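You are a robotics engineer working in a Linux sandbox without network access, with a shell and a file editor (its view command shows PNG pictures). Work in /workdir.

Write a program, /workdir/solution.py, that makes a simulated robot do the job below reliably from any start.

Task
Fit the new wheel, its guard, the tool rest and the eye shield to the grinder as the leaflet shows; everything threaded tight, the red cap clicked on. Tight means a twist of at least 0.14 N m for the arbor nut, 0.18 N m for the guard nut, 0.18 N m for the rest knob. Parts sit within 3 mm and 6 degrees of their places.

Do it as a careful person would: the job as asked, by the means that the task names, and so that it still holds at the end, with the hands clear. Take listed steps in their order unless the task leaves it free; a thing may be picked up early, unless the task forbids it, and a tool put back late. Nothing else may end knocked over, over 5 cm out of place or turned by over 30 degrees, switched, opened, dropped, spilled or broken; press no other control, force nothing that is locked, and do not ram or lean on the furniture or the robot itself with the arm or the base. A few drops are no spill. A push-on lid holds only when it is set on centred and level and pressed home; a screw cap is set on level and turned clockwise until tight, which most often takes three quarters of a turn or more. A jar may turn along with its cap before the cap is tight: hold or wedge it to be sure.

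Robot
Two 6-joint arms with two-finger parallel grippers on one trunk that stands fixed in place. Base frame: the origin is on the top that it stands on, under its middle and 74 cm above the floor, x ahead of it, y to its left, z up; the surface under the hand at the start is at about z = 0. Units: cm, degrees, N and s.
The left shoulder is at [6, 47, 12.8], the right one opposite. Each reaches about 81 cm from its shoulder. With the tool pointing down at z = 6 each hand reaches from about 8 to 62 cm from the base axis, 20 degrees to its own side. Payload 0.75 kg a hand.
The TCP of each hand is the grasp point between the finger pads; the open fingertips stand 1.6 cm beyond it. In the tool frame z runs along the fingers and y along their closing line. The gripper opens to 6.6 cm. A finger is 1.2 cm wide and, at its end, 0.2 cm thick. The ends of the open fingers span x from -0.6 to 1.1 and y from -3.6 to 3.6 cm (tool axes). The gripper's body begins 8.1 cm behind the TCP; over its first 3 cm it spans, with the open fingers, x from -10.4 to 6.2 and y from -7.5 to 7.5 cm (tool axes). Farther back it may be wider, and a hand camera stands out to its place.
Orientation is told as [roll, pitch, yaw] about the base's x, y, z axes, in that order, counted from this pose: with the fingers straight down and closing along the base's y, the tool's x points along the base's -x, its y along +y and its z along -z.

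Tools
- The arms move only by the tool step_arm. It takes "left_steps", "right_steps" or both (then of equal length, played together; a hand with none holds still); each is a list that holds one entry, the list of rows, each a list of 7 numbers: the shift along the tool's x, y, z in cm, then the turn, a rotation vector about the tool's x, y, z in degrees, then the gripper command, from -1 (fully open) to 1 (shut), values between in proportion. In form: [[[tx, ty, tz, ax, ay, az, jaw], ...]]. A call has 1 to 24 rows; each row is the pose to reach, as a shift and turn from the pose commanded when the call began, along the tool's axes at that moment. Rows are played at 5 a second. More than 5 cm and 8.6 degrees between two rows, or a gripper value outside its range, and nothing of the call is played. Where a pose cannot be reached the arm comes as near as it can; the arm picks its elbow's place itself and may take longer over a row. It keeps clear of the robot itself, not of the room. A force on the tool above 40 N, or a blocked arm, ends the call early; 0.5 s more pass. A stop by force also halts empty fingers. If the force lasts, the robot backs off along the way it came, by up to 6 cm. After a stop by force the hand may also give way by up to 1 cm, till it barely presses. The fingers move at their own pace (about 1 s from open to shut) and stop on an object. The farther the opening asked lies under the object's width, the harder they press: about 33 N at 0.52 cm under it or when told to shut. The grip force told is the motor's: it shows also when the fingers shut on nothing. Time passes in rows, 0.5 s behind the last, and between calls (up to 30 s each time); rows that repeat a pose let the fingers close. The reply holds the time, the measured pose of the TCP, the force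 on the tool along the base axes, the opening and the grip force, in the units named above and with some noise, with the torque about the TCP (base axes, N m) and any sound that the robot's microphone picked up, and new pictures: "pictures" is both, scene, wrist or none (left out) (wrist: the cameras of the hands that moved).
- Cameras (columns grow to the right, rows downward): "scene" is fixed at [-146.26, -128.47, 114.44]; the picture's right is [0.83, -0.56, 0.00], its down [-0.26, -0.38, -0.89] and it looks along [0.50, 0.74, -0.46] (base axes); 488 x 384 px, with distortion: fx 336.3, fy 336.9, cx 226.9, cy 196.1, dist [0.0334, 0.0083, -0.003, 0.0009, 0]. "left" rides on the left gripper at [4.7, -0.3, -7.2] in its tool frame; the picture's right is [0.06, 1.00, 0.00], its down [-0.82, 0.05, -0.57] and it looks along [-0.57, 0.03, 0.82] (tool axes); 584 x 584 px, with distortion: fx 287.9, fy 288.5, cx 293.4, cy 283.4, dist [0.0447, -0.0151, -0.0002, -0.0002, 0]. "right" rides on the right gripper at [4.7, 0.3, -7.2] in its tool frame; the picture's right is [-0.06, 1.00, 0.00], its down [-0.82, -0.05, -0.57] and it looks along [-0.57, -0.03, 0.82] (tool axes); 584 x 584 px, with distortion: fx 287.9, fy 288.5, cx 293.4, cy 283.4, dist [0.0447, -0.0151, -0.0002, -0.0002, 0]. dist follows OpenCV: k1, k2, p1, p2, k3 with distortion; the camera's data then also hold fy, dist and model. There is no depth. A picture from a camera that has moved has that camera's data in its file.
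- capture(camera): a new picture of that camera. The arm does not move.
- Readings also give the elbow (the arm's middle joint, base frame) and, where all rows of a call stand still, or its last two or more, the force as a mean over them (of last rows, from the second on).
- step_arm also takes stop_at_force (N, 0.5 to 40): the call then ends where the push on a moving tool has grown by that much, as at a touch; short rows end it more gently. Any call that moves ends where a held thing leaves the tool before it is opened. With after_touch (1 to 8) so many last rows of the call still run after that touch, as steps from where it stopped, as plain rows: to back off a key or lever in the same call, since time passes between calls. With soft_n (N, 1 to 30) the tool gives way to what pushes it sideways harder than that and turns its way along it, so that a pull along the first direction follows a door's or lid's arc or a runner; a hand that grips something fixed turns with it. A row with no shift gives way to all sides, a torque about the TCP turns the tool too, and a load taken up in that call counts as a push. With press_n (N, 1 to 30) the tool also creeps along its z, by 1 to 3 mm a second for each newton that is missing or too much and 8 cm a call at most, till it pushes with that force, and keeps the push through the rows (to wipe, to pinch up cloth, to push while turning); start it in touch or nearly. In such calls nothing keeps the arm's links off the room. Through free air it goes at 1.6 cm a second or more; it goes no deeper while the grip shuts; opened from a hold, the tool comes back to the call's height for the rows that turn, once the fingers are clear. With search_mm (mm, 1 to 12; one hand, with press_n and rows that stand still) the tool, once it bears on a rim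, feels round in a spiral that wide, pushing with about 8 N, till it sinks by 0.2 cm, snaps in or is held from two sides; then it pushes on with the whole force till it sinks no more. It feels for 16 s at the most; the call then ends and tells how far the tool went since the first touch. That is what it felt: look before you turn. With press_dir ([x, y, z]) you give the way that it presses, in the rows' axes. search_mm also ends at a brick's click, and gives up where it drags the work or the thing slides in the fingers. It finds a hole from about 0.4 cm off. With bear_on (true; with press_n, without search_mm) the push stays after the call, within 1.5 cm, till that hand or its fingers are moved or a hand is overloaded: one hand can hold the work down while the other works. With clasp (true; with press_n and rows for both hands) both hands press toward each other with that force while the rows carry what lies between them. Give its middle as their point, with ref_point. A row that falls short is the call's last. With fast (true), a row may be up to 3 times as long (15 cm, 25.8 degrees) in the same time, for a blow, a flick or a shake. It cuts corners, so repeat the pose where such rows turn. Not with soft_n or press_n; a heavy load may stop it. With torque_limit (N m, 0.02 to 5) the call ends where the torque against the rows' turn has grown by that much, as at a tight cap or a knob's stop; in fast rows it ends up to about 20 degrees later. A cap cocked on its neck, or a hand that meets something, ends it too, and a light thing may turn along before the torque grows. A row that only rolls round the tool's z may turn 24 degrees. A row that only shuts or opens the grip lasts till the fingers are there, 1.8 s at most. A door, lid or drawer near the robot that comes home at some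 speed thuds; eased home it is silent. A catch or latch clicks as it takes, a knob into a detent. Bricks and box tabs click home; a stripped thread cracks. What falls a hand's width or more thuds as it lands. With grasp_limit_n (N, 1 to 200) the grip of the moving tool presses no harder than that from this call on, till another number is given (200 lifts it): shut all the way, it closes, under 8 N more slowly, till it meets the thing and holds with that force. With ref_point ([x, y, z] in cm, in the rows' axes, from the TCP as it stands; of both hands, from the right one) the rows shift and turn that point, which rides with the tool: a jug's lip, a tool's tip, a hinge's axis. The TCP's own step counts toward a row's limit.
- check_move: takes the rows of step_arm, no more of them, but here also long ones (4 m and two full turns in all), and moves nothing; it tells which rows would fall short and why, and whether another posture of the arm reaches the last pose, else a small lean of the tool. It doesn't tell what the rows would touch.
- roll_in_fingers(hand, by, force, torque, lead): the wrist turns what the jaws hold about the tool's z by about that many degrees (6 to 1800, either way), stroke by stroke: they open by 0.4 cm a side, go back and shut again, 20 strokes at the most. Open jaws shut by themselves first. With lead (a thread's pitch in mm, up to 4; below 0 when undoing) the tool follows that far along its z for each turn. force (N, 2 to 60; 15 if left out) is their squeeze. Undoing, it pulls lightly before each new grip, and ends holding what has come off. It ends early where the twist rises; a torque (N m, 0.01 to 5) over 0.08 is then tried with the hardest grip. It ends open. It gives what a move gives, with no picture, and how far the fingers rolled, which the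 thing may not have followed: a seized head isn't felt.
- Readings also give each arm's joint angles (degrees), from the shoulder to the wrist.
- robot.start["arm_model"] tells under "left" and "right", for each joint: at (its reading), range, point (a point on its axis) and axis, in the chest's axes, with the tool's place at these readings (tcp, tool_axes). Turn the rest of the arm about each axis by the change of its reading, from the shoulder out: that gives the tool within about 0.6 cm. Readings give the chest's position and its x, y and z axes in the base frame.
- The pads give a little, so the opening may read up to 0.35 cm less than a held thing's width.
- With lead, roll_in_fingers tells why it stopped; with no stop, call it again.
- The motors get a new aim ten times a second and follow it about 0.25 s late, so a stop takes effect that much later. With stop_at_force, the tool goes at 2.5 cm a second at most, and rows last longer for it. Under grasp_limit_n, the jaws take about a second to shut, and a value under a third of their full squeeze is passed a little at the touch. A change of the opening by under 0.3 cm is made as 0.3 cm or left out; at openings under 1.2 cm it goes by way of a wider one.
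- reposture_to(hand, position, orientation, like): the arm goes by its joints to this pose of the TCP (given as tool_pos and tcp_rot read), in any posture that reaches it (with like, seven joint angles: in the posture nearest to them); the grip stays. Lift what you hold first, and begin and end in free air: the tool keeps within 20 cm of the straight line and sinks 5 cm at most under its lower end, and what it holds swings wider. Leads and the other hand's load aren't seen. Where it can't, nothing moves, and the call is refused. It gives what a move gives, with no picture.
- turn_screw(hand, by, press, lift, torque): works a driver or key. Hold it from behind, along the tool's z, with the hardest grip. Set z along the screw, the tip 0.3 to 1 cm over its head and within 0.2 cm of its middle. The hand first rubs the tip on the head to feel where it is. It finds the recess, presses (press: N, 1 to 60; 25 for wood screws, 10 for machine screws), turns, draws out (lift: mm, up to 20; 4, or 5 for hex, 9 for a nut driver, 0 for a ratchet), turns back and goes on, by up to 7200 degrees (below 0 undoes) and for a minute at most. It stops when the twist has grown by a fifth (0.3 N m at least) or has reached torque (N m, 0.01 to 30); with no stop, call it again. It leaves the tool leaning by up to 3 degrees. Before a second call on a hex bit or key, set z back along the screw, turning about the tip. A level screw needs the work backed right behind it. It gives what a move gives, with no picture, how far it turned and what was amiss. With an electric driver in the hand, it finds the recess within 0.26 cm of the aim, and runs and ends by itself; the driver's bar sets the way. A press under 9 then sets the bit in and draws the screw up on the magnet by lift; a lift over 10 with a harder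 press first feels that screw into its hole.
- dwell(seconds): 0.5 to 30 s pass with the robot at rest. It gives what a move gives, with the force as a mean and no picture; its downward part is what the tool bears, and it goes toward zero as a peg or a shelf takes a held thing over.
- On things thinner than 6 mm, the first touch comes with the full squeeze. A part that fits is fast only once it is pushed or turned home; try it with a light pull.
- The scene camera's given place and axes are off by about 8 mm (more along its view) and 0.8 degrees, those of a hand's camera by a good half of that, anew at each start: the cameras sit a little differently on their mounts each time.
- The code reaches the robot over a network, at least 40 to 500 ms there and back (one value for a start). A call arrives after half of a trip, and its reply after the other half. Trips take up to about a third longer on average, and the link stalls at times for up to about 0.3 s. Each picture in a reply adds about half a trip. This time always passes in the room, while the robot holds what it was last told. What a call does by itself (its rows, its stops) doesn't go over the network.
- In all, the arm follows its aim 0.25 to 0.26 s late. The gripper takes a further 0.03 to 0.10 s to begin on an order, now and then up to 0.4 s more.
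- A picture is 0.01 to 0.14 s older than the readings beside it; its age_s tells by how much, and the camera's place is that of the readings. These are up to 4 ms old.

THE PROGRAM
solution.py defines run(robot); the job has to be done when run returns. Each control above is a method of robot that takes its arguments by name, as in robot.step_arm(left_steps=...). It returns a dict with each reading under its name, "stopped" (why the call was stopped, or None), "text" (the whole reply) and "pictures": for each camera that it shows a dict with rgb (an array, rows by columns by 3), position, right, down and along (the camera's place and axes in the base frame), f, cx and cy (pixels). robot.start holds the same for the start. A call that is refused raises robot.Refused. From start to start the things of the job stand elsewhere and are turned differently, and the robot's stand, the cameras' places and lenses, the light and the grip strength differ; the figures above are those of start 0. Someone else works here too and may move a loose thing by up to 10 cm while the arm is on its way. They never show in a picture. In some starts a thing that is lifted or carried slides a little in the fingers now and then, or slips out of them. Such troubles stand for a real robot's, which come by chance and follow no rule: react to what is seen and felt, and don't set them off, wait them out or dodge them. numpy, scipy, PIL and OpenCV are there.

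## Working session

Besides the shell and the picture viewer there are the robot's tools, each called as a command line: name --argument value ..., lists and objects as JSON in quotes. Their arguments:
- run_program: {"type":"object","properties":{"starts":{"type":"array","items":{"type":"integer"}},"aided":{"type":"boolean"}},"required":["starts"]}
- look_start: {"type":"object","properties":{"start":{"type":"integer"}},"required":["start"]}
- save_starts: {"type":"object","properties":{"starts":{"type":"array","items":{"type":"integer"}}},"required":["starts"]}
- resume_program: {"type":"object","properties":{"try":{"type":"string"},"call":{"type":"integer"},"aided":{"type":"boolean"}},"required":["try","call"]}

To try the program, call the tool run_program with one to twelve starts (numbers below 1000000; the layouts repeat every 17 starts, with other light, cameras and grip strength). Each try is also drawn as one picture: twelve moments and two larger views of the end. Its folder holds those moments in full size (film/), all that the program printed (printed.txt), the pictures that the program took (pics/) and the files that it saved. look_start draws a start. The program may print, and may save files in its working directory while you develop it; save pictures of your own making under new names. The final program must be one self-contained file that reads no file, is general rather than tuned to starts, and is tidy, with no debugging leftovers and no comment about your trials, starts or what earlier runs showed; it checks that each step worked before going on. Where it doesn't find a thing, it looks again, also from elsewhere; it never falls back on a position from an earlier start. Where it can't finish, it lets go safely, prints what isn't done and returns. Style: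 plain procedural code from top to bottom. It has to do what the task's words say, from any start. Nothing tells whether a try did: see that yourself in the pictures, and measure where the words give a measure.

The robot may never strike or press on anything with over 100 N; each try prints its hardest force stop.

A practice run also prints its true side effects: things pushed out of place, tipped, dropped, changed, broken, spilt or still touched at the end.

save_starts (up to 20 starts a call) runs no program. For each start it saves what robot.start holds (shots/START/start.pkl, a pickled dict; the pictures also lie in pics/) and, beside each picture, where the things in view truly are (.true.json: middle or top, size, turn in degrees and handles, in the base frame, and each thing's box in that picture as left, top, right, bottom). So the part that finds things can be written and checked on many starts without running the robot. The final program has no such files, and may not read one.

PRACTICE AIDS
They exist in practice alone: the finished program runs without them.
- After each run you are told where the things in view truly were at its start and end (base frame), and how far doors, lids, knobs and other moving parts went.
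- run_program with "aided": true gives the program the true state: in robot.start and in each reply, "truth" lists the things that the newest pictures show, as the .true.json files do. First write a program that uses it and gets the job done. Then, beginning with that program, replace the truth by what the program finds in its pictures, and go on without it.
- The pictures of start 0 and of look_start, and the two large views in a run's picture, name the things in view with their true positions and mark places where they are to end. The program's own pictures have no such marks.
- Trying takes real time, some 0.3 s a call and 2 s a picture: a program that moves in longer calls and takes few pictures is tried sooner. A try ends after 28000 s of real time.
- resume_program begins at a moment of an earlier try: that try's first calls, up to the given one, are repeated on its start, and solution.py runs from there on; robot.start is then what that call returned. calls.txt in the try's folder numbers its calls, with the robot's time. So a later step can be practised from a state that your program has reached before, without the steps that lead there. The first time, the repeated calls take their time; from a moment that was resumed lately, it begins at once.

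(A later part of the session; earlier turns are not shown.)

```bash
cd /workdir; cat src/s5_find.py src/s5b_fallen.py src/s6_room.py src/s8_survey.py
```

```text
# ----------------------------------------------------------------------------- finding things

# Tones are red-blue and green-purple balances, counted from the table's: the two middles, then their spreads.
TONES = {'grey': (-.3, -.035, .14, .05), 'pale blue': (-.6, 0., .1, .045), 'blue': (-1., -.1, .3, .09), 'yellow': (.65, .27, .35, .11),
         'orange': (.75, -.22, .3, .07), 'red': (.5, -.38, .25, .09), 'pink': (.15, -.22, .3, .1), 'wood': (.28, .03, .09, .04),
         'deep yellow': (1.35, .56, .35, .13), 'deep red': (.95, -.5, .3, .09), 'paper': (-.15, -.02, .12, .05)}
# For each kind: its tones, how often its outline repeats in a turn (0: round), and the height at which it shows best.
LOOKS = {'grinder': (('grey',), 1, 12.5), 'leaflet': (('paper',), 1, .5), 'wheel': (('grey', 'red'), 0, 1.5),
         'hood': (('pale blue',), 1, 4.7), 'guard back': (('pale blue',), 1, .25), 'peg board': (('wood',), 2, 1.),
         'tool rest': (('orange',), 1, .5), 'eye shield': (('blue',), 1, 4.), 'cap': (('red', 'deep red'), 0, 1.),
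         'bush': (('yellow', 'deep yellow'), 0, 1.35), 'guard nut': (('yellow',), 0, 1.4), 'bearing': (('grey', 'pink'), 0, 1.),
         'flange': (('grey',), 0, .6), 'spark guard': (('grey',), 1, .7), 'knob': (('grey',), 4, 2.2),
         'arbor nut': (('grey',), 0, 1.), 'collar': (('grey',), 0, .9), 'sleeve': (('grey',), 0, 4.45), 'block': (('wood',), 0, 2.9)}
STANDS = {'wheel': (3., 0.), 'sleeve': (0., 1.2)}
WIDE = ('wheel', 'hood', 'guard back')
FOUND, LEVEL = .5, 8.
BENCH_LOW, BENCH_HIGH, MAP_STEP = np.array([-6., -84.]), np.array([76., 62.]), .2
table_tone, finger_masks = {}, {}


def balance(colours):
    level = np.log(colours.astype(np.float32) + 6)
    return np.stack([level[..., 0] - level[..., 2], level[..., 1] - (level[..., 0] + level[..., 2]) / 2], -1)


def likeness(view, colours, tones):
    """How much colours have one of the tones, and not the table's, from 0 to 1."""
    off = balance(colours) - table_tone[view['hand']]
    apart = np.min([(((off - np.float32(TONES[tone][:2])) / np.float32(TONES[tone][2:])) ** 2).sum(-1) for tone in tones], 0)
    return np.exp(-.25 * apart ** 2) * (1 - np.exp(-.25 * ((off / np.float32([.1, .05])) ** 2).sum(-1) ** 2))


def clear_pixels(view, things=()):
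    """Mask of the pixels that show neither the hand's fingers nor any of the things."""
    rows, columns = view['rgb'].shape[:2]
    key = view['hand'], round(view['opening'], 1)
    if key not in finger_masks:
        rays = local_rays(view, level_grid((1.5, 1.5), (columns, rows), 4, 0.)[..., :2])
        free = ~behind_fingers(view, view['pose'][0] + 30 * rays @ view['pose'][1].T, .2)
        finger_masks[key] = free.reshape(-1, len(np.arange(1.5, columns, 4))).astype(np.uint8)
    mask = cv2.resize(finger_masks[key], (columns, rows), interpolation=cv2.INTER_NEAREST)
    for shape, (origin, axes) in things:
        for solid in shape['solids']:
            bottom, top = np.split(project(view, origin + corners_of(solid) @ axes.T), 2)
            if min(bottom.min(), top.min()) > -900:
                for polygon in [bottom, top, *np.stack([bottom, top, np.roll(top, 1, 0), np.roll(bottom, 1, 0)], 1)]:
                    cv2.fillPoly(mask, [np.round(polygon).astype(np.int32)], 0)
    return cv2.erode(mask, np.ones((3, 3), np.uint8))


def learn_table_tone(views):
    for hand in HANDS:
        colours = []
        for view in (view for view in views if view['hand'] == hand):
            pixels = project(view, level_grid((8., -55.), (52., 60.), 1., 0.))
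            colours.append(sample(view['rgb'], pixels)[sample(clear_pixels(view), pixels, cv2.INTER_NEAREST) > 0])
        tones = balance(np.vstack(colours))
        counts, edges = np.histogram(tones[:, 0], np.arange(-.5, 1.5, .02))
        commonest = edges[np.convolve(counts, np.ones(5), 'same').argmax()]
        table_tone[hand] = np.median(tones[np.abs(tones[:, 0] - commonest) < .08], 0)


def tone_map(views, masks, tones, height, low, high):
    """For each cell of a level plane, how much it has the tones in the views that see it, and the weight of those views."""
    grid = level_grid(low, high, MAP_STEP, height)
    total, weight = np.zeros(grid.shape[:2], np.float32), np.zeros(grid.shape[:2], np.float32)
    for view, mask in zip(views, masks):
        eye = view['pose'][0]
        first, last = [np.clip((eye[:2] + reach - low) / MAP_STEP, 0, grid.shape[1::-1]).astype(int) for reach in (-46, 46)]
        window = slice(first[1], last[1]), slice(first[0], last[0])
        if grid[window].size and eye[2] > height + 3:
            coarse = level_grid(*(low + MAP_STEP * (np.array([first, last + 3]) + 1.5)), 4 * MAP_STEP, height)
            pixels = cv2.resize(project(view, coarse).astype(np.float32), None, fx=4, fy=4)[:last[1] - first[1], :last[0] - first[0]]
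            seen = sample(mask, pixels, cv2.INTER_NEAREST) > 0
            near = (900 / ((grid[window][seen] - np.float32(eye)) ** 2).sum(-1)) ** 1.5
            total[window][seen] += near * likeness(view, sample(view['rgb'], pixels)[seen], tones)
            weight[window][seen] += near
    return total, weight


def footprint(kind, rest):
    """A height at which a part shows well when it rests in a pose, and the outlines (each with its holes) that it has there."""
    solids, height = SHAPES[kind]['solids'], LOOKS[kind][2]
    if lean_of(rest) < LEVEL:
        return rest[0][2] + height, [solid['loops'] for solid in solids if solid['low'][2] <= height <= solid['high'][2]]
    corners = [rest[0] + corners_of(solid) @ rest[1].T for solid in solids[:1 if kind == 'eye shield' else None]]
    return np.vstack(corners)[:, 2].mean() + .3, [[points[ConvexHull(points[:, :2]).vertices, :2]] for points in corners]


def stencils_of(outlines, yaw, size):
    """What the outlines fill, and a band around them, as square stencils for the maps."""
    stencils = np.zeros((2, 8 * size + 4, 8 * size + 4), np.uint8)
    for loops in outlines:
        loops = [np.round(turned(loop, yaw) / MAP_STEP * 4 + 4 * size + 1.5).astype(np.int32) for loop in loops]
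        cv2.fillPoly(stencils[0], loops, 255)
        cv2.fillPoly(stencils[1], loops[:1], 255)
    inside, whole = [cv2.resize(stencil, (2 * size + 1, 2 * size + 1), interpolation=cv2.INTER_AREA).astype(np.float32) for stencil in stencils]
    around = cv2.dilate(whole, cv2.getStructuringElement(cv2.MORPH_ELLIPSE, (9, 9))) - whole
    return inside / inside.sum(), around / around.sum()


def is_aslant(pose):
    return LEVEL < lean_of(pose) < 180. - LEVEL


def proposals(views, masks, kind, rest, low, high, count):
    """Poses in which the tone map looks like the kind, resting in some way; the likeliest first."""
    (tones, repeats, _), (height, outlines) = LOOKS[kind], footprint(kind, rest)
    size = math.ceil(max(np.linalg.norm(loops[0], axis=1).max() for loops in outlines) / MAP_STEP) + 5
    total, weight = tone_map(views, masks, tones, height, low, high)
    found, chosen = [], []
    for yaw in np.arange(0., 360., 20.) if is_aslant(rest) else np.arange(0., 360. / repeats, 10.) if 0 < repeats < 3 else (0.,):
        within, without = [cv2.filter2D(total, -1, stencil, borderType=cv2.BORDER_CONSTANT)
                           / (cv2.filter2D(weight, -1, stencil, borderType=cv2.BORDER_CONSTANT) + .1) for stencil in stencils_of(outlines, yaw, size)]
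        score = within - .8 * without
        rows, columns = np.nonzero((score >= cv2.dilate(score, np.ones((7, 7), np.uint8))) & (score > .12))
        found += [(score[row, column], *(low + MAP_STEP * np.array([column, row])), yaw) for row, column in zip(rows, columns)]
    for _, x, y, yaw in sorted(found, reverse=True):
        if len(chosen) < count and all(math.hypot(x - other[0], y - other[1]) > 1. or abs(wrap(yaw - other[2])) > 15 for other in chosen):
            chosen.append((x, y, yaw))
    return [compose(upright(x, y, 0., yaw), rest) for x, y, yaw in chosen]


def best_views(views, thing, others, count):
    """The views that show most of the thing, and largest."""
    shape, (origin, axes) = thing
    points = origin + shape['edges'][::len(shape['edges']) // 24, :3] @ axes.T
    worth = []
    for view in views:
        shown = in_picture(view, project(view, points))
        if shown.any():
            shown[shown] = ~behind_fingers(view, points[shown]) & ~hidden_by(others, points[shown], view['pose'][0])
        worth.append(shown.mean() ** 2 / norm(origin - view['pose'][0]) if shown.mean() > .25 else 0.)
    return [views[i] for i in np.argsort(worth)[::-1][:count] if worth[i] > 0]


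def starting_turns(kind, pose):
    """The pose; for the knob, whose turn a rough look doesn't tell, three turns of it."""
    return [(pose[0], pose[1] @ rot_z(angle)) for angle in ((0., -30., 30.) if kind == 'knob' else (0.,))]


def fit_standing(views, kind, pose, others, reach=.5):
    """Fits a thing that has only shifted and turned on the table since it was at pose. Returns its pose and how well its edges agree."""
    shape, turns, fits = SHAPES[kind], LOOKS[kind][1] > 0 or is_aslant(pose), []
    radius = np.abs(shape['edges'][:, :3 if is_aslant(pose) else 2]).max()
    steps = step_grid((reach, .1), (reach, .1), None, None, None, (6. + 20. / radius, 6. / radius) if turns else None)
    for start in starting_turns(kind, pose):
        fit = search(sights_of(views, [(shape, start)], others, 4.), start, steps)
        fits.append(refine(sights_of(views, [(shape, fit)], others), fit, [.3, .3, 0, 0, 0, 5. * turns], (2.5, 1.5))[:2])
    fit, agreement = max(fits, key=lambda entry: entry[1])
    if kind == 'knob':
        fit = fit[0], fit[1] @ rot_z(-90. * round(yaw_of(compose(invert(pose), fit)) / 90))
    return fit, agreement


def find_leaflet(views, masks, others):
    """The pose of the leaflet's leaning board, or None."""
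    found = [(.3, None)]
    for foot in proposals(views, masks, 'leaflet', upright(0., 0.), BENCH_LOW, BENCH_HIGH, 40):
        if foot[0][0] > 25 and abs(yaw_of(foot)) < 50 and len(found) < 8:
            pose = compose(foot, LEAFLET_LEAN)
            near = best_views(views, (LEAFLET, pose), others, 6)
            for steps, blur in ((step_grid((2.5, .5), (4., .5), None, None, None, (7., 1.4)), 3.), (step_grid((.6, .15), (.6, .15), None, None, None, (1.6, .4)), 1.)):
                pose = search(sights_of(near, [(LEAFLET, pose)], others, 12.), pose, steps, blur)
            found.append(refine(sights_of(near, [(LEAFLET, pose)], others, 8.), pose, [.5, .5, .2, 0, .3, 2.])[1::-1])
    return max(found, key=lambda entry: entry[0])[1]


def tone_share(views, kind, pose, others):
    """How much of what lies just within the thing's outline has its tone."""
    shape, shares = SHAPES[kind], []
    for view in views:
        points, _ = visible_edges(view, [(shape, pose)], others, 5.)
        if len(points) > 3:
            middle = pose[0] + pose[1] @ np.r_[0., 0., (shape['low'][2] + shape['high'][2]) / 2]
            inward = middle - points
            pixels = project(view, points + inward * np.minimum(.25 / np.linalg.norm(inward, axis=1), .5)[:, None])
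            shares.append(likeness(view, sample(view['rgb'], pixels[None])[0], LOOKS[kind][0]))
    return float(np.concatenate(shares).mean()) if shares else 0.


def overlap(kind, pose, others, depth=.5):
    shape = SHAPES[kind]
    return distance_to(others, pose[0] + shape['edges'][::7, :3] @ pose[1].T).min() < -depth or any(
        norm((pose[0] - origin)[:2]) < 1. and abs(pose[0][2] - origin[2]) < 2. for _, (origin, _) in others)


def doubt(views, kind, pose, others):
    return min(1., tone_share(views, kind, pose, others) / .3)


def candidates(views, masks, kind, others, low, high, count):
    """Fits of the kind, standing upright, at its likeliest places: (score, kind, pose)."""
    found = []
    for stand in STANDS.get(kind, (0.,)):
        for pose in proposals(views, masks, kind, upright(0., 0., stand), low, high, 22 if kind == 'eye shield' else count):
            near = best_views(views, (SHAPES[kind], pose), others, 4)
            if near:
                pose, agreement = fit_standing(near, kind, pose, others)
                found.append((agreement * doubt(near, kind, pose, others) * (1 - .15 * (len(near) < min(2, len(views)))), kind, pose))
    return found


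def find_parts(views, wanted, others):
    """Looks for the wanted kinds (one entry a piece) among the other things. Returns the parts that it found."""
    parts, others = [], list(others)
    for group in (WIDE, tuple(LOOKS)[5:]):
        masks = [clear_pixels(view, others) for view in views]
        found = [entry for kind in group if kind in wanted for entry in candidates(views, masks, kind, others, BENCH_LOW, BENCH_HIGH, wanted.count(kind) + 7)]
        for score, kind, pose in sorted(found, key=lambda entry: -entry[0]):
            if score > FOUND and sum(part['kind'] == kind for part in parts) < wanted.count(kind) and not overlap(kind, pose, others):
                parts.append({'kind': kind, 'pose': pose})
                others.append((SHAPES[kind], pose))
                if kind == 'wheel' and pose[0][2] > 1:
                    parts.append({'kind': 'block', 'pose': upright(*pose[0][:2])})
                    others.append((SHAPES['block'], parts[-1]['pose']))
    return parts


# ----------------------------------------------------------------------------- finding a part that has fallen

REVERSIBLE = ('bearing', 'collar', 'flange', 'bush', 'wheel', 'sleeve')


def rests_of(kind):
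    """The poses in which a part can lie on the table, its centre of weight over the origin."""
    shape, repeats = SHAPES[kind], LOOKS[kind][1]
    centre, faces, rests, downs = weight_centre(shape), ConvexHull(corners_of(*shape['solids'])).equations, [], []
    heights = -(faces[:, :3] @ centre + faces[:, 3])
    for index in np.argsort(heights)[:(heights < heights.min() + 2.5).sum()]:
        down, height = faces[index, :3], heights[index]
        same = any(abs(down[2] - before[2]) < .1 if repeats != 1 else down @ before > .96 for before in downs)
        if (faces[:, :3] @ (centre + height * down) + faces[:, 3]).max() < (.05 if kind == 'knob' else .003) and not same and not (kind in REVERSIBLE and down[2] > .9):
            downs.append(down)
            axes = rot_y(math.degrees(math.acos(np.clip(-down[2], -1, 1)))) @ rot_z(-heading(down))
            rests.append((height * UP - axes @ centre, axes))
    return rests


def ways_about(kind, pose, shift, rise, lean, turn):
    """The steps by which a part that lies somewhere may be off, turning about its centre of weight."""
    lever = -pose[1] @ weight_centre(SHAPES[kind])
    return np.vstack([np.diag([shift, shift, rise, 0., 0., 0.])[:3], [np.r_[np.radians(np.cross(axis, lever)), axis] for axis in np.diag([lean, lean, turn])]])


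def fit_lying(views, kind, pose, others, sizes):
    """Fits a part that may lean otherwise than at pose, in rounds of the given sizes (1: by some ten degrees)."""
< truncated lines 250-360 >
...5., -9.8), (-3.2, 3.2, -3.8, 3.8, -23., -10.8))
HAND_CORNERS = np.array([(0., 7.5, -9.), (0., -7.5, -9.), (-11., 0., -11.), (6., 0., -8.), (0., 2.5, 1.6), (0., -2.5, 1.6)])
FOREARM_SHAPE = model(prism(circle(3.6)[::4], -3., 33., seen=False))


def finger_points():
    """Points on one finger, each with the room that it needs."""
    points = []
    for z in (1.56, 1.25, .9, .5, 0., -.6, -1.2, -1.8, -2.6, -3.4, -4.3, -5.3, -6.5):
        far, near, inner, outer = [np.interp(-z, -FINGER[:, 0], FINGER[:, k]) for k in range(1, 5)]
        step = .45 if z > -.1 else .8 if z > -2 else 1.2
        xs, ys = np.linspace(far, near, math.ceil((near - far) / step) + 1), np.linspace(inner, outer, math.ceil((outer - inner - .05) / step) + 1)
        points += [(x, y, z, .05 * (1.56 - z)) for x in xs for y in ys if x in (far, near) or y in (inner, outer)]
    return np.array(points)


def box_balls():
    balls = []
    for box in HAND_BOXES:
        axes = [np.linspace(low + 1.2, high - 1.2, math.ceil((high - low - 2.4) / 2.3) + 1) for low, high in np.reshape(box, (3, 2))]
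        balls += [(x, y, z, 2.2) for x in axes[0] for y in axes[1] for z in axes[2]]
    return np.array(balls)


FINGER_POINTS, BOX_BALLS = finger_points(), box_balls()


def hand_balls(opening, every=1):
    finger = FINGER_POINTS[::every] + (0., opening / 2, 0., 0.)
    return np.vstack([finger, finger * (1, -1, 1, 1), BOX_BALLS])


def part_balls(kind, hold, count=150):
    points = SHAPES[kind]['edges'][:, :3]
    points = points[::max(1, len(points) // count)]
    return np.c_[hold[0] + points @ hold[1].T, np.zeros(len(points))]


def hand_shape(opening):
    """A hand as a model in its tool frame."""
    solids = [prism(rectangle(*box[:4]), *box[4:], seen=False) for box in HAND_BOXES]
    for tipward, back in zip(FINGER, FINGER[1:]):
        for side in (-1, 1):
            solids.append(prism(rectangle(back[1], back[2], side * (opening / 2 + tipward[3]), side * (opening / 2 + back[4])), back[0], tipward[0], seen=False))
    return model(*solids)


def limb(start, end):
    way = (end - start) / norm(end - start)
    across = np.cross(way, (.6, .8, .01))
    across /= norm(across)
    return FOREARM_SHAPE, (start, np.c_[across, np.cross(way, across), way])


def arm_things(hand, q=None):
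    """An arm with what it holds, as it stands or at the true joint angles q."""
    arm = arms[hand]
    elbow, wrist, tool = arm_points(hand, joints(hand) if q is None else q)
    found = [(hand_shape(arm['opening']), tool), limb(elbow, wrist), limb(SHOULDER[hand], elbow)]
    return found + ([(SHAPES[arm['part']['kind']], compose(tool, arm['hold']))] if arm['part'] else [])


def other(hand):
    return HANDS[hand == 'left']


def assembly():
    return [(GRINDER, scene['grinder'])] + [(SHAPES[part['kind']], part['pose']) for part in scene['fitted']]


def things(*without):
    """All that stands on the bench, but for the given parts."""
    parts = [part for part in scene['loose'] + scene['fitted'] if all(part is not left_out for left_out in without)]
    return scene['fixed'] + [(SHAPES[part['kind']], part['pose']) for part in parts]


def forget(part):
    scene['loose'] = [loose for loose in scene['loose'] if loose is not part]


def clearance(balls, poses, obstacles):
    """For each pose of the tool, the least room between its balls and the obstacles or the table."""
    origins, axes = np.array([pose[0] for pose in poses], np.float32), np.array([pose[1] for pose in poses], np.float32)
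    points = origins[:, None] + np.float32(balls[:, :3]) @ axes.transpose(0, 2, 1)
    over_table = points[..., 2] + 1.5 * (balls[:, 3] < .1)
    return (np.minimum(distance_to(obstacles, points), over_table) - balls[:, 3]).min(1)


def strain(hand, pose):
    """How awkward a pose is for the arm; infinite where it is out of reach."""
    q = inverse(hand, pose)
    if q is None or q[2] < 33. or q[4] < 10. or abs(q[0]) > 125 or abs(q[3]) > 110:
        return math.inf
    if (np.abs(q - calibration[hand][:6] - (JOINT_MAX + JOINT_MIN) / 2) > (JOINT_MAX - JOINT_MIN) / 2 - 8).any():
        return math.inf
    from_base = min(math.hypot(x, y) + max(0., z - 8.) for x, y, z in (pose[0] - SHOULDER[hand] + HAND_CORNERS @ pose[1].T).tolist())
    excess = (62. - q[2]) / 22, (25. - q[4]) / 12, (abs(q[3]) - 45) / 45, (q[2] - 150) / 15, (abs(q[5]) - 145) / 15, (16.3 - from_base) / 2
    return sum(max(0., value) ** 2 for value in excess)


def crowding(room):
    return np.where(room > .02, (np.maximum(.9 - room, 0) / .45) ** 2, math.inf)


def forearm_room(hand, postures, obstacles):
    return distance_to(obstacles, np.array([np.linspace(*arm_points(hand, q)[:2], 8) for q in postures])).min(1)


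def room_along(hand, path, obstacles):
    """The tool's places along joint angles, and at each the room of the hand with its load and of the forearm's axis."""
    arm = arms[hand]
    postures = np.vstack([np.linspace(start, end, math.ceil(np.abs((end - start) * (1., 1., .8, .4, .4, .25)).max() / 1.5) + 2) for start, end in zip(path, path[1:])])
    poses, balls = [forward(hand, q) for q in postures], hand_balls(max(arm['opening'], arm['asked'] * (arm['part'] is None)), 3)
    if arm['part']:
        balls = np.vstack([balls, part_balls(arm['part']['kind'], arm['hold'])])
    return np.array([pose[0] for pose in poses]), np.c_[clearance(balls, poses, obstacles), forearm_room(hand, postures, obstacles)]


def raised(hand, q, height):
    """The hand with its turn kept, lifted to a height and drawn in as far as that needs."""
    position, axes = forward(hand, q)
    inward = (SHOULDER[hand] - position) * (1, 1, 0)
    for share in (0., .06, .12, .2, .3):
        pose = np.r_[(position + share * inward)[:2], max(height, position[2])], axes
        if strain(hand, pose) < math.inf:
            return inverse(hand, pose)
    return q


def detour(hand, start, end, is_clear):
    """Grows random paths from both postures till two of them meet. Returns the whole path, or None."""
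    chance, trees = np.random.default_rng(0), ([[start]], [[end]])
    for attempt in range(400):
        growing, facing = trees[attempt % 2], trees[1 - attempt % 2]
        aim = start + (end - start) * chance.random() + chance.normal(size=6) * (18., 25., 25., 8., 25., 30.)
        path = min(growing, key=lambda path: norm(path[-1] - aim))
        q = path[-1] + (aim - path[-1]) * min(1., chance.uniform(8., 40.) / norm(aim - path[-1]))
        if strain(hand, forward(hand, q)) < math.inf and abs(q[5]) < 165 and q[4] > 10 and is_clear([path[-1], q]):
            growing.append(path + [q])
            rest = min(facing, key=lambda path: norm(path[-1] - q))
            if is_clear([q, rest[-1]]):
                return (path + [q] + rest[::-1])[::1 - 2 * (attempt % 2)]
    return None


def route(hand, start, end, obstacles):
    """Joint angles to pass through between two postures, or None. Near them the arm may be as close to things as it is there."""
    ends = [[values[0] for values in room_along(hand, [q, q], obstacles)] for q in (start, end)]

    def is_clear(path, room=.7):
        tips, found = room_along(hand, path, obstacles)
        near_ends = np.min([there - .15 + .25 * np.linalg.norm(tips - tip, axis=1)[:, None] for tip, there in ends], 0)
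        return bool((found >= np.minimum((room, 3.9), near_ends)).all())

    routes = [[start, end]]
    for height in (14., 22., 24., 27., 30., 36.):
        first, last = raised(hand, start, height), raised(hand, end, height)
        routes += [[start, last, end], [start, first, end], [start, first, last, end]]
    tucked = [np.array([q[0], -25., 100., 0., 85., q[5]]) for q in (start, end)]
    for height in (0., 24., 30.):
        routes.append([start, raised(hand, start, height), *tucked, raised(hand, end, height), end])
    for room in (1.7, .9):
        for path in routes:
            if is_clear(path, room):
                return path
    return detour(hand, start, end, is_clear)


# ----------------------------------------------------------------------------- looking the bench over

# Poses of the left hand (place, azimuth, tilt) and its opening; the right hand mirrors them half a round later.
SURVEY = [((44., 22., 27.), -80., 20., OPEN), ((35., 14., 27.), -45., 15., OPEN), ((30., 18., 28.), 10., 10., 0.), ((18., 14., 28.), -70., 5., OPEN),
          ((14., 22., 28.), 0., 0., OPEN), ((18., 26., 28.), -130., 5., OPEN), ((30., 34., 29.), -75., 10., 0.), ((30., 36., 29.), 55., 10., 3.3),
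          ((30., 47., 31.), 0., 0., OPEN), ((20., 66., 28.), 35., -5., OPEN), ((42., 58., 29.), 20., 5., OPEN), ((42., 36., 29.), -10., 0., OPEN)]
PARKED = (24., 44., 31.), -10., 0.
WANTED = [step[0] for step in STEPS] + ['peg board']
# Places that the grinder, the arms' feet or distance may keep from the survey.
CORNERS = [(55., 0.), (6., 22.), (6., -22.), (54., -30.), (54., 30.), (20., -64.), (42., -62.), (26., 48.)]


def sided(hand, place, azimuth, tilt):
    side = 1. if hand == 'left' else -1.
    return np.array(place) * (1., side, 1.), tool_axes(side * azimuth, tilt)


def survey(robot):
    views = []
    for index in range(len(SURVEY)):
        commands = {}
        for hand, stop in (('left', SURVEY[index]), ('right', SURVEY[index - 6])):
            arms[hand]['asked'] = stop[3]
            commands[hand] = commands_for(hand, paced(hand, [joints(hand), inverse(hand, sided(hand, *stop[:3]))]))
            commands[hand] += commands[hand][-1:]
        reply = play(robot, commands, pictures='wrist')
        views += [look(robot, hand, reply) for hand in HANDS]
    return views


def find_grinder(views):
    masks, found = [clear_pixels(view, ROBOT) for view in views], [(.38, None)]
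    for pose in proposals(views, masks, 'grinder', upright(0., 0.), BENCH_LOW + (20., 0.), BENCH_HIGH, 8):
        near = best_views(views, (GRINDER, pose), [], 6)
        found.append(fit_standing(near, 'grinder', pose, [])[::-1])
    return max(found, key=lambda entry: entry[0])[1]


def learn_scene(views):
    """Finds what stands on the bench. Returns whether the grinder is among it."""
    keepviews('survey', views)  # DBG
    learn_table_tone(views)
    scene['grinder'] = find_grinder(views)
    if scene['grinder'] is None:
        return False
    scene['fixed'] = ROBOT + [(GRINDER, scene['grinder'])]
    board = find_leaflet(views, [clear_pixels(view, things()) for view in views], things())
    if board is not None:
        scene['fixed'] += [(LEAFLET, board), (LEAFLET_FOOT, upright(*board[0][:2], 0., yaw_of(board)))]
    scene['loose'] = find_parts(views, WANTED, things())
    return True


def park(robot, hand):
    pose = sided(hand, *PARKED)
    if not arms[hand]['part']:
        arms[hand]['asked'] = OPEN
    return norm(tool_pose(hand)[0] - pose[0]) < 4 or travel(robot, hand, pose) is not None


def viewpoints(hand, target, tilts, distances):
    """Tool poses within reach from which the hand's camera looks at the target: (strain, azimuth, tilt, distance, pose, the camera's place)."""
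    mount = camera_mount(hand, calibration[hand])
    for azimuth, tilt, distance in ((a, t, d) for a in np.arange(-180., 180., 15.) for t in tilts for d in distances):
        axes = tool_axes(azimuth, tilt)
        eye = target - distance * axes @ mount[1][:, 2]
        pose = eye - axes @ mount[0], axes
        if strain(hand, pose) < math.inf:
            yield strain(hand, pose), azimuth, tilt, distance, pose, eye


def look_around(robot, spot, close=False, height=1.):
    """Views from up to three sides: of the table round a spot, or close ones of what lies there, also at a height."""
    target, views, taken = np.r_[spot[:2], height], [], []
    patch = target + level_grid((-8., -8.), (8.1, 8.1), 4., 0.).reshape(-1, 3) * (.15 if close else 1.)
    distances = (26., 30.) if height > 1. else (17., 22., 30.) if close else (30., 38.)
    options = [(cost / 4 + distance / (12 if close else 30) + abs(tilt - (5. if close else -10.)) / 40 + 3 * hidden_by(things(), patch, eye).mean(), azimuth, hand, pose)
               for hand in HANDS for cost, azimuth, tilt, distance, pose, eye in viewpoints(hand, target, (-10., 5., 20.), distances)]
    for _, azimuth, hand, pose in sorted(options, key=lambda option: option[0]):
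        if len(views) < 3 and all(abs(wrap(azimuth - before)) > 50 for before in taken) and clearance(hand_balls(OPEN, 3), [pose], things())[0] > 1.7:
            taken.append(azimuth)
            park(robot, other(hand))
            arms[hand]['asked'] = OPEN
            reply = travel(robot, hand, pose, still=2, pictures='wrist')
            views += [look(robot, hand, reply)] if reply else []
    return views


def middle_of(kind, pose):
    return pose[0] + pose[1] @ weight_centre(SHAPES[kind])


def look_closely(robot, kind, score, pose, expected):
    """Looks at what seems to be a part from close by, to tell how it lies. Returns whether it is the part."""
    if kind not in WIDE or score < .62:
        spot = middle_of(kind, pose)
        scene['loose'].append({'kind': kind, 'pose': pose})
        views = look_around(robot, spot, kind not in WIDE)
        scene['loose'].pop()
        found = find_fallen(views, kind, things(), spot[:2] - 7., spot[:2] + 7., expected)
        searched(kind, spot, views, found, expected)  # DBG
        score, pose = found[0] if found and (found[0][0] > FOUND or score < .68) else (score, pose)
        pose = right_way_up(views, kind, pose, things())
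    if score > FOUND:
        scene['loose'].append({'kind': kind, 'pose': pose, 'checked': True})
    return score > FOUND


def likeliest(kind, found, count):
    """The best of the fits, one for each place."""
    chosen = []
    for score, pose in found:
        if score > .36 and all(norm(middle_of(kind, pose) - middle_of(kind, before)) > 5. for _, before in chosen):
            chosen.append((score, pose))
    return chosen[:count]


def search_near(robot, kind, expected):
    """Looks for a part round the pose in which it was last. Returns whether it is found."""
    views = look_around(robot, expected[0])
    found = find_fallen(views, kind, things(), expected[0][:2] - 22., expected[0][:2] + 22., expected)
    searched(kind, expected[0], views, found, expected)  # DBG
    return any(look_closely(robot, kind, score, pose, expected) for score, pose in likeliest(kind, found, 2))


def search_bench(robot, kind):
    """Looks the whole bench over again for a part, then closely at what resembles it and into the corners. Returns whether it is found."""
    if not all([park(robot, hand) for hand in HANDS]):
        return False
    views = survey(robot)
    found = find_fallen(views, kind, things(), BENCH_LOW, BENCH_HIGH, upright(0., 0.))
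    searched(kind, np.zeros(3), views, found, upright(0., 0.))  # DBG
    return (any(look_closely(robot, kind, score, pose, upright(0., 0.)) for score, pose in likeliest(kind, found, 3))
            or any(search_near(robot, kind, upright(*spot)) for spot in CORNERS))
```

```bash
cd /workdir; sed -n 28,200p src/s5b_fallen.py; sed -n 1,22p src/s6_room.py
```

```text
def fit_lying(views, kind, pose, others, sizes):
    """Fits a part that may lean otherwise than at pose, in rounds of the given sizes (1: by some ten degrees)."""
    shape, turn = SHAPES[kind], 8. * (LOOKS[kind][1] > 0 or is_aslant(pose))
    for size in sizes:
        ways = ways_about(kind, pose, .6 * size, (1. if kind in WIDE else .2) * size, 10. * size, turn)
        pose = home_in(sights_of(views, [(shape, pose)], others, 5. if kind in WIDE else 2.5), pose, ways)
    return refine(sights_of(views, [(shape, pose)], others, 2.), pose, ways, (2.5, 1.5))[0]


def fit_finely(views, kind, pose, others):
    """Fits a part once more, allowing each camera to stand a little off its place. Returns its score and pose."""
    shape, views, free = SHAPES[kind], [dict(view) for view in views], 1. * (lean_of(pose) > 0)
    ways = ways_about(kind, pose, .1, .1 * free, 3. * free, 4. * (LOOKS[kind][1] > 0 or is_aslant(pose)))
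    for reach in (.3, .1):
        for view in views:
            sights, across = sights_of([view], [(shape, pose)], others, 2.), np.linalg.svd([pose[0] - view['pose'][0]])[2][1:]
            steps = np.c_[step_grid((reach, .05), (reach, .05))[:, :2] @ across, np.zeros((round(40 * reach + 1) ** 2, 3))]
            view['pose'] = shifted(view['pose'], pose[0] - search(sights, pose, steps)[0])
        pose, agreement, _ = refine(sights_of(views, [(shape, pose)], others, 2.), pose, ways, (2., 1.5))
    corners = pose[0] + corners_of(*shape['solids']) @ pose[1].T
    afloat = min(corners[:, 2].min(), distance_to(others, corners).min()) * (kind not in WIDE)
    return agreement * doubt(views, kind, pose, others) - max(0., -.3 - corners[:, 2].min(), .4 * (afloat - .3) * free) - .02 * free, pose


def roughly_best(views, kind, poses, others, steps, count):
    """The poses that fit best, each after the best of some steps."""
    rough = []
    for pose in poses:
        scores = edge_scores(sights_of(views, [(SHAPES[kind], pose)], others, 4.), pose, steps, 1.5)
        rough.append((scores.max(), moved(pose, steps[scores.argmax()])))
    return [pose for _, pose in sorted(rough, key=lambda entry: -entry[0])[:count]]


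def find_fallen(views, kind, others, low, high, expected):
    """Fits of a part that may lie on the table in any way, the best first: (score, pose). Leaning as in the expected pose is taken as likeliest."""
    masks, found = [clear_pixels(view, others) for view in views], []
    fits = [pose for _, _, pose in sorted(candidates(views, masks, kind, others, low, high, 8), key=lambda entry: -entry[0])[:4]]
    for rest in rests_of(kind) + [upright(0., 0., 1.5)] * (kind in WIDE):
        aslant = is_aslant(rest)
        steps = step_grid((1., .2), (1., .2), None, None, None, (7., 7.) if LOOKS[kind][1] or aslant else None)
        poses = [start for pose in proposals(views, masks, kind, rest, low, high, 60 if aslant else 8) for start in starting_turns(kind, pose)[:1 if aslant else 3]]
        for start in roughly_best(views, kind, poses, others, steps, 6 if aslant else 3):
            near = best_views(views, (SHAPES[kind], start), others, 4)
            if len(near) > 1:
                pose = fit_lying(near, kind, start, others, (1., .6, .25) if kind in WIDE else (.5,))
                fits += [pose] * int(lean_of(pose) > (0. if kind in WIDE else LEVEL))
    for rank, pose in enumerate(fits):
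        near = best_views(views, (SHAPES[kind], pose), others, 4)
        if near and not overlap(kind, pose, others, 1.) and all(norm(pose_error(pose, before) / (.2, .2, .2, 4., 4., 4.)) > 1 for before in fits[:rank]):
            score, pose = fit_finely(near, kind, pose, others)
            found.append((score * (1 - .15 * (len(near) < min(2, len(views)))) + .04 * (pose[1][:, 2] @ expected[1][:, 2] > .7), pose))
    return sorted(found, key=lambda entry: -entry[0])


def perch_score(views, known, kind, pose, others, likely=False):
    """How well those edges of a part agree that don't run along the known ones (a tree of pixels for each view), if it can lie so.

    Unless the pose is a likely one, enough of them have to show in two views.
    """
    thing, sights = (SHAPES[kind], pose), []
    for (view, points, tangents), tree in zip(sights_of(views, [thing], others, 2.), known):
        new = tree.query(project(view, points))[0] > 2.
        sights.append((view, points[new], tangents[new]))
    counts = sorted(len(sight[1]) for sight in sights)
    shown = sum(counts) / (1 + sum(len(sight[1]) for sight in sights_of(views, [thing], [], 2.)))
    gap = distance_to(others, pose[0] + SHAPES[kind]['edges'][::3, :3] @ pose[1].T).min()
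    agreement = refine(sights, pose, np.full(6, .01), (1.5,))[1] * min(1., max(likely, min(shown / .5, counts[-2:][0] / 25)))
    return agreement * doubt(views, kind, pose, others) - .4 * max(0., abs(gap) - .3) - .002 * min(lean_of(pose), 20.)


def find_perched(views, kind, others, seat, tip):
    """Fits of a part that may lie anywhere on top of the grinder, or hang on its pin between the tip and its seat; the best first."""
    heights, repeats, perches = np.arange(17.7, 12.4, -.1), LOOKS[kind][1], []
    for spot in np.r_[scene['grinder'][0][:2], 0.] + level_grid((-10., -10.), (10.1, 10.1), 2., 0.).reshape(-1, 3):
        solid = distance_to(assembly(), spot + (heights[:, None] - .05) * UP) < 0
        perches += [spot + heights[solid.argmax()] * UP] * int(solid.any())
    hanging = [start for height in np.arange(seat[0][2], tip + .3, .5) for start in starting_turns(kind, at_height(seat, height))]
    starts = roughly_best(views, kind, hanging, others, step_grid((.2, .1), (.2, .1), (.2, .2)), 3)
    for rest in rests_of(kind):
        yaws = np.arange(0., 360., 20.) if is_aslant(rest) else np.arange(0., 360. / repeats, 15.) if repeats else (0.,)
        steps = step_grid((1., .2), (1., .2), (.6, .3), None, None, (6., 6.) if len(yaws) > 1 else None)
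        starts += roughly_best(views, kind, [compose(upright(*perch, yaw), rest) for perch in perches for yaw in yaws], [], steps, 8)
    known = [KDTree(project(view, points)) for view, points, _ in sights_of(views, assembly(), [], 2.)]
    fits = [fit_lying(views, kind, start, others, sizes) for start in starts for sizes in ((.2,), (1., .4))]
    found = [(perch_score(views, known, kind, pose, others) + .05 * (norm((pose[0] - seat[0])[:2]) < .4 and lean_of(pose) < 20.), pose) for pose in fits]
    seated = refine(sights_of(views, [(SHAPES[kind], seat)], others, 1.5), seat, [.03, .03, .08, .3, .3, 0.], (2., 1.5))[0]
    return sorted(found + [(perch_score(views, known, kind, seated, others, True) - .04, seated)], key=lambda entry: -entry[0])


def right_way_up(views, kind, pose, others):
    """The pose, with an arbor nut that lies flat turned as it is: if its underside is up, the boss there shows as a dark ring round the hole."""
    if kind != 'arbor nut' or is_aslant(pose):
        return pose
    flat, dips = upright(*(pose[0] + .6 * (pose[1][:, 2] - UP))), []
    for view in best_views(views, (SHAPES[kind], flat), others, 3):
        top = fit_standing([view], kind, flat, others, .4)[0][0] + 1.1 * UP
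        side = heading(view['pose'][0] - top)
        spokes = np.array([rot_z(side + angle)[:, 0] for angle in np.arange(-70., 71., 7.)])
        shades = sample(view['rgb'], project(view, top + np.arange(.7, 1.4, .05)[:, None, None] * spokes)).mean((1, 2)) + 1.
        dips.append(1 - (shades / np.minimum(np.maximum.accumulate(shades), np.maximum.accumulate(shades[::-1])[::-1])).min())
    return (flat[0] + 1.2 * UP, rot_x(180.)) if dips and np.median(dips) > .09 else flat


# ----------------------------------------------------------------------------- what stands where, and room to move

scene = {'grinder': None, 'fixed': list(ROBOT), 'loose': [], 'fitted': [], 'lost': [], 'heard': [], 'knocked': {}}
# For each arm: the motors' angles, the pose commanded and how the joints trail it, the opening read and asked,
# and the part held with its pose in the tool frame and the grasp meant.
arms = {hand: {'q': None, 'command': None, 'unsure': True, 'slack': np.zeros(6), 'droop': np.zeros(6), 'touching': False,
               'trim': np.zeros(6), 'watching': False, 'opening': OPEN, 'asked': OPEN, 'part': None, 'hold': None, 'grasp': None} for hand in HANDS}

# The rail, the hand's camera, the housing across from it and the wrist, as x, y and z ranges in the tool frame.
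HAND_BOXES = ((-2.2, 2.2, -7.5, 7.5, -10.8, -8.1), (2., 6.2, -1.5, 1.5, -10.5, -6.7), (-11.2, -2., -2.3, 2.3, -15., -9.8), (-3.2, 3.2, -3.8, 3.8, -23., -10.8))
HAND_CORNERS = np.array([(0., 7.5, -9.), (0., -7.5, -9.), (-11., 0., -11.), (6., 0., -8.), (0., 2.5, 1.6), (0., -2.5, 1.6)])
FOREARM_SHAPE = model(prism(circle(3.6)[::4], -3., 33., seen=False))


def finger_points():
    """Points on one finger, each with the room that it needs."""
    points = []
    for z in (1.56, 1.25, .9, .5, 0., -.6, -1.2, -1.8, -2.6, -3.4, -4.3, -5.3, -6.5):
        far, near, inner, outer = [np.interp(-z, -FINGER[:, 0], FINGER[:, k]) for k in range(1, 5)]
        step = .45 if z > -.1 else .8 if z > -2 else 1.2
```

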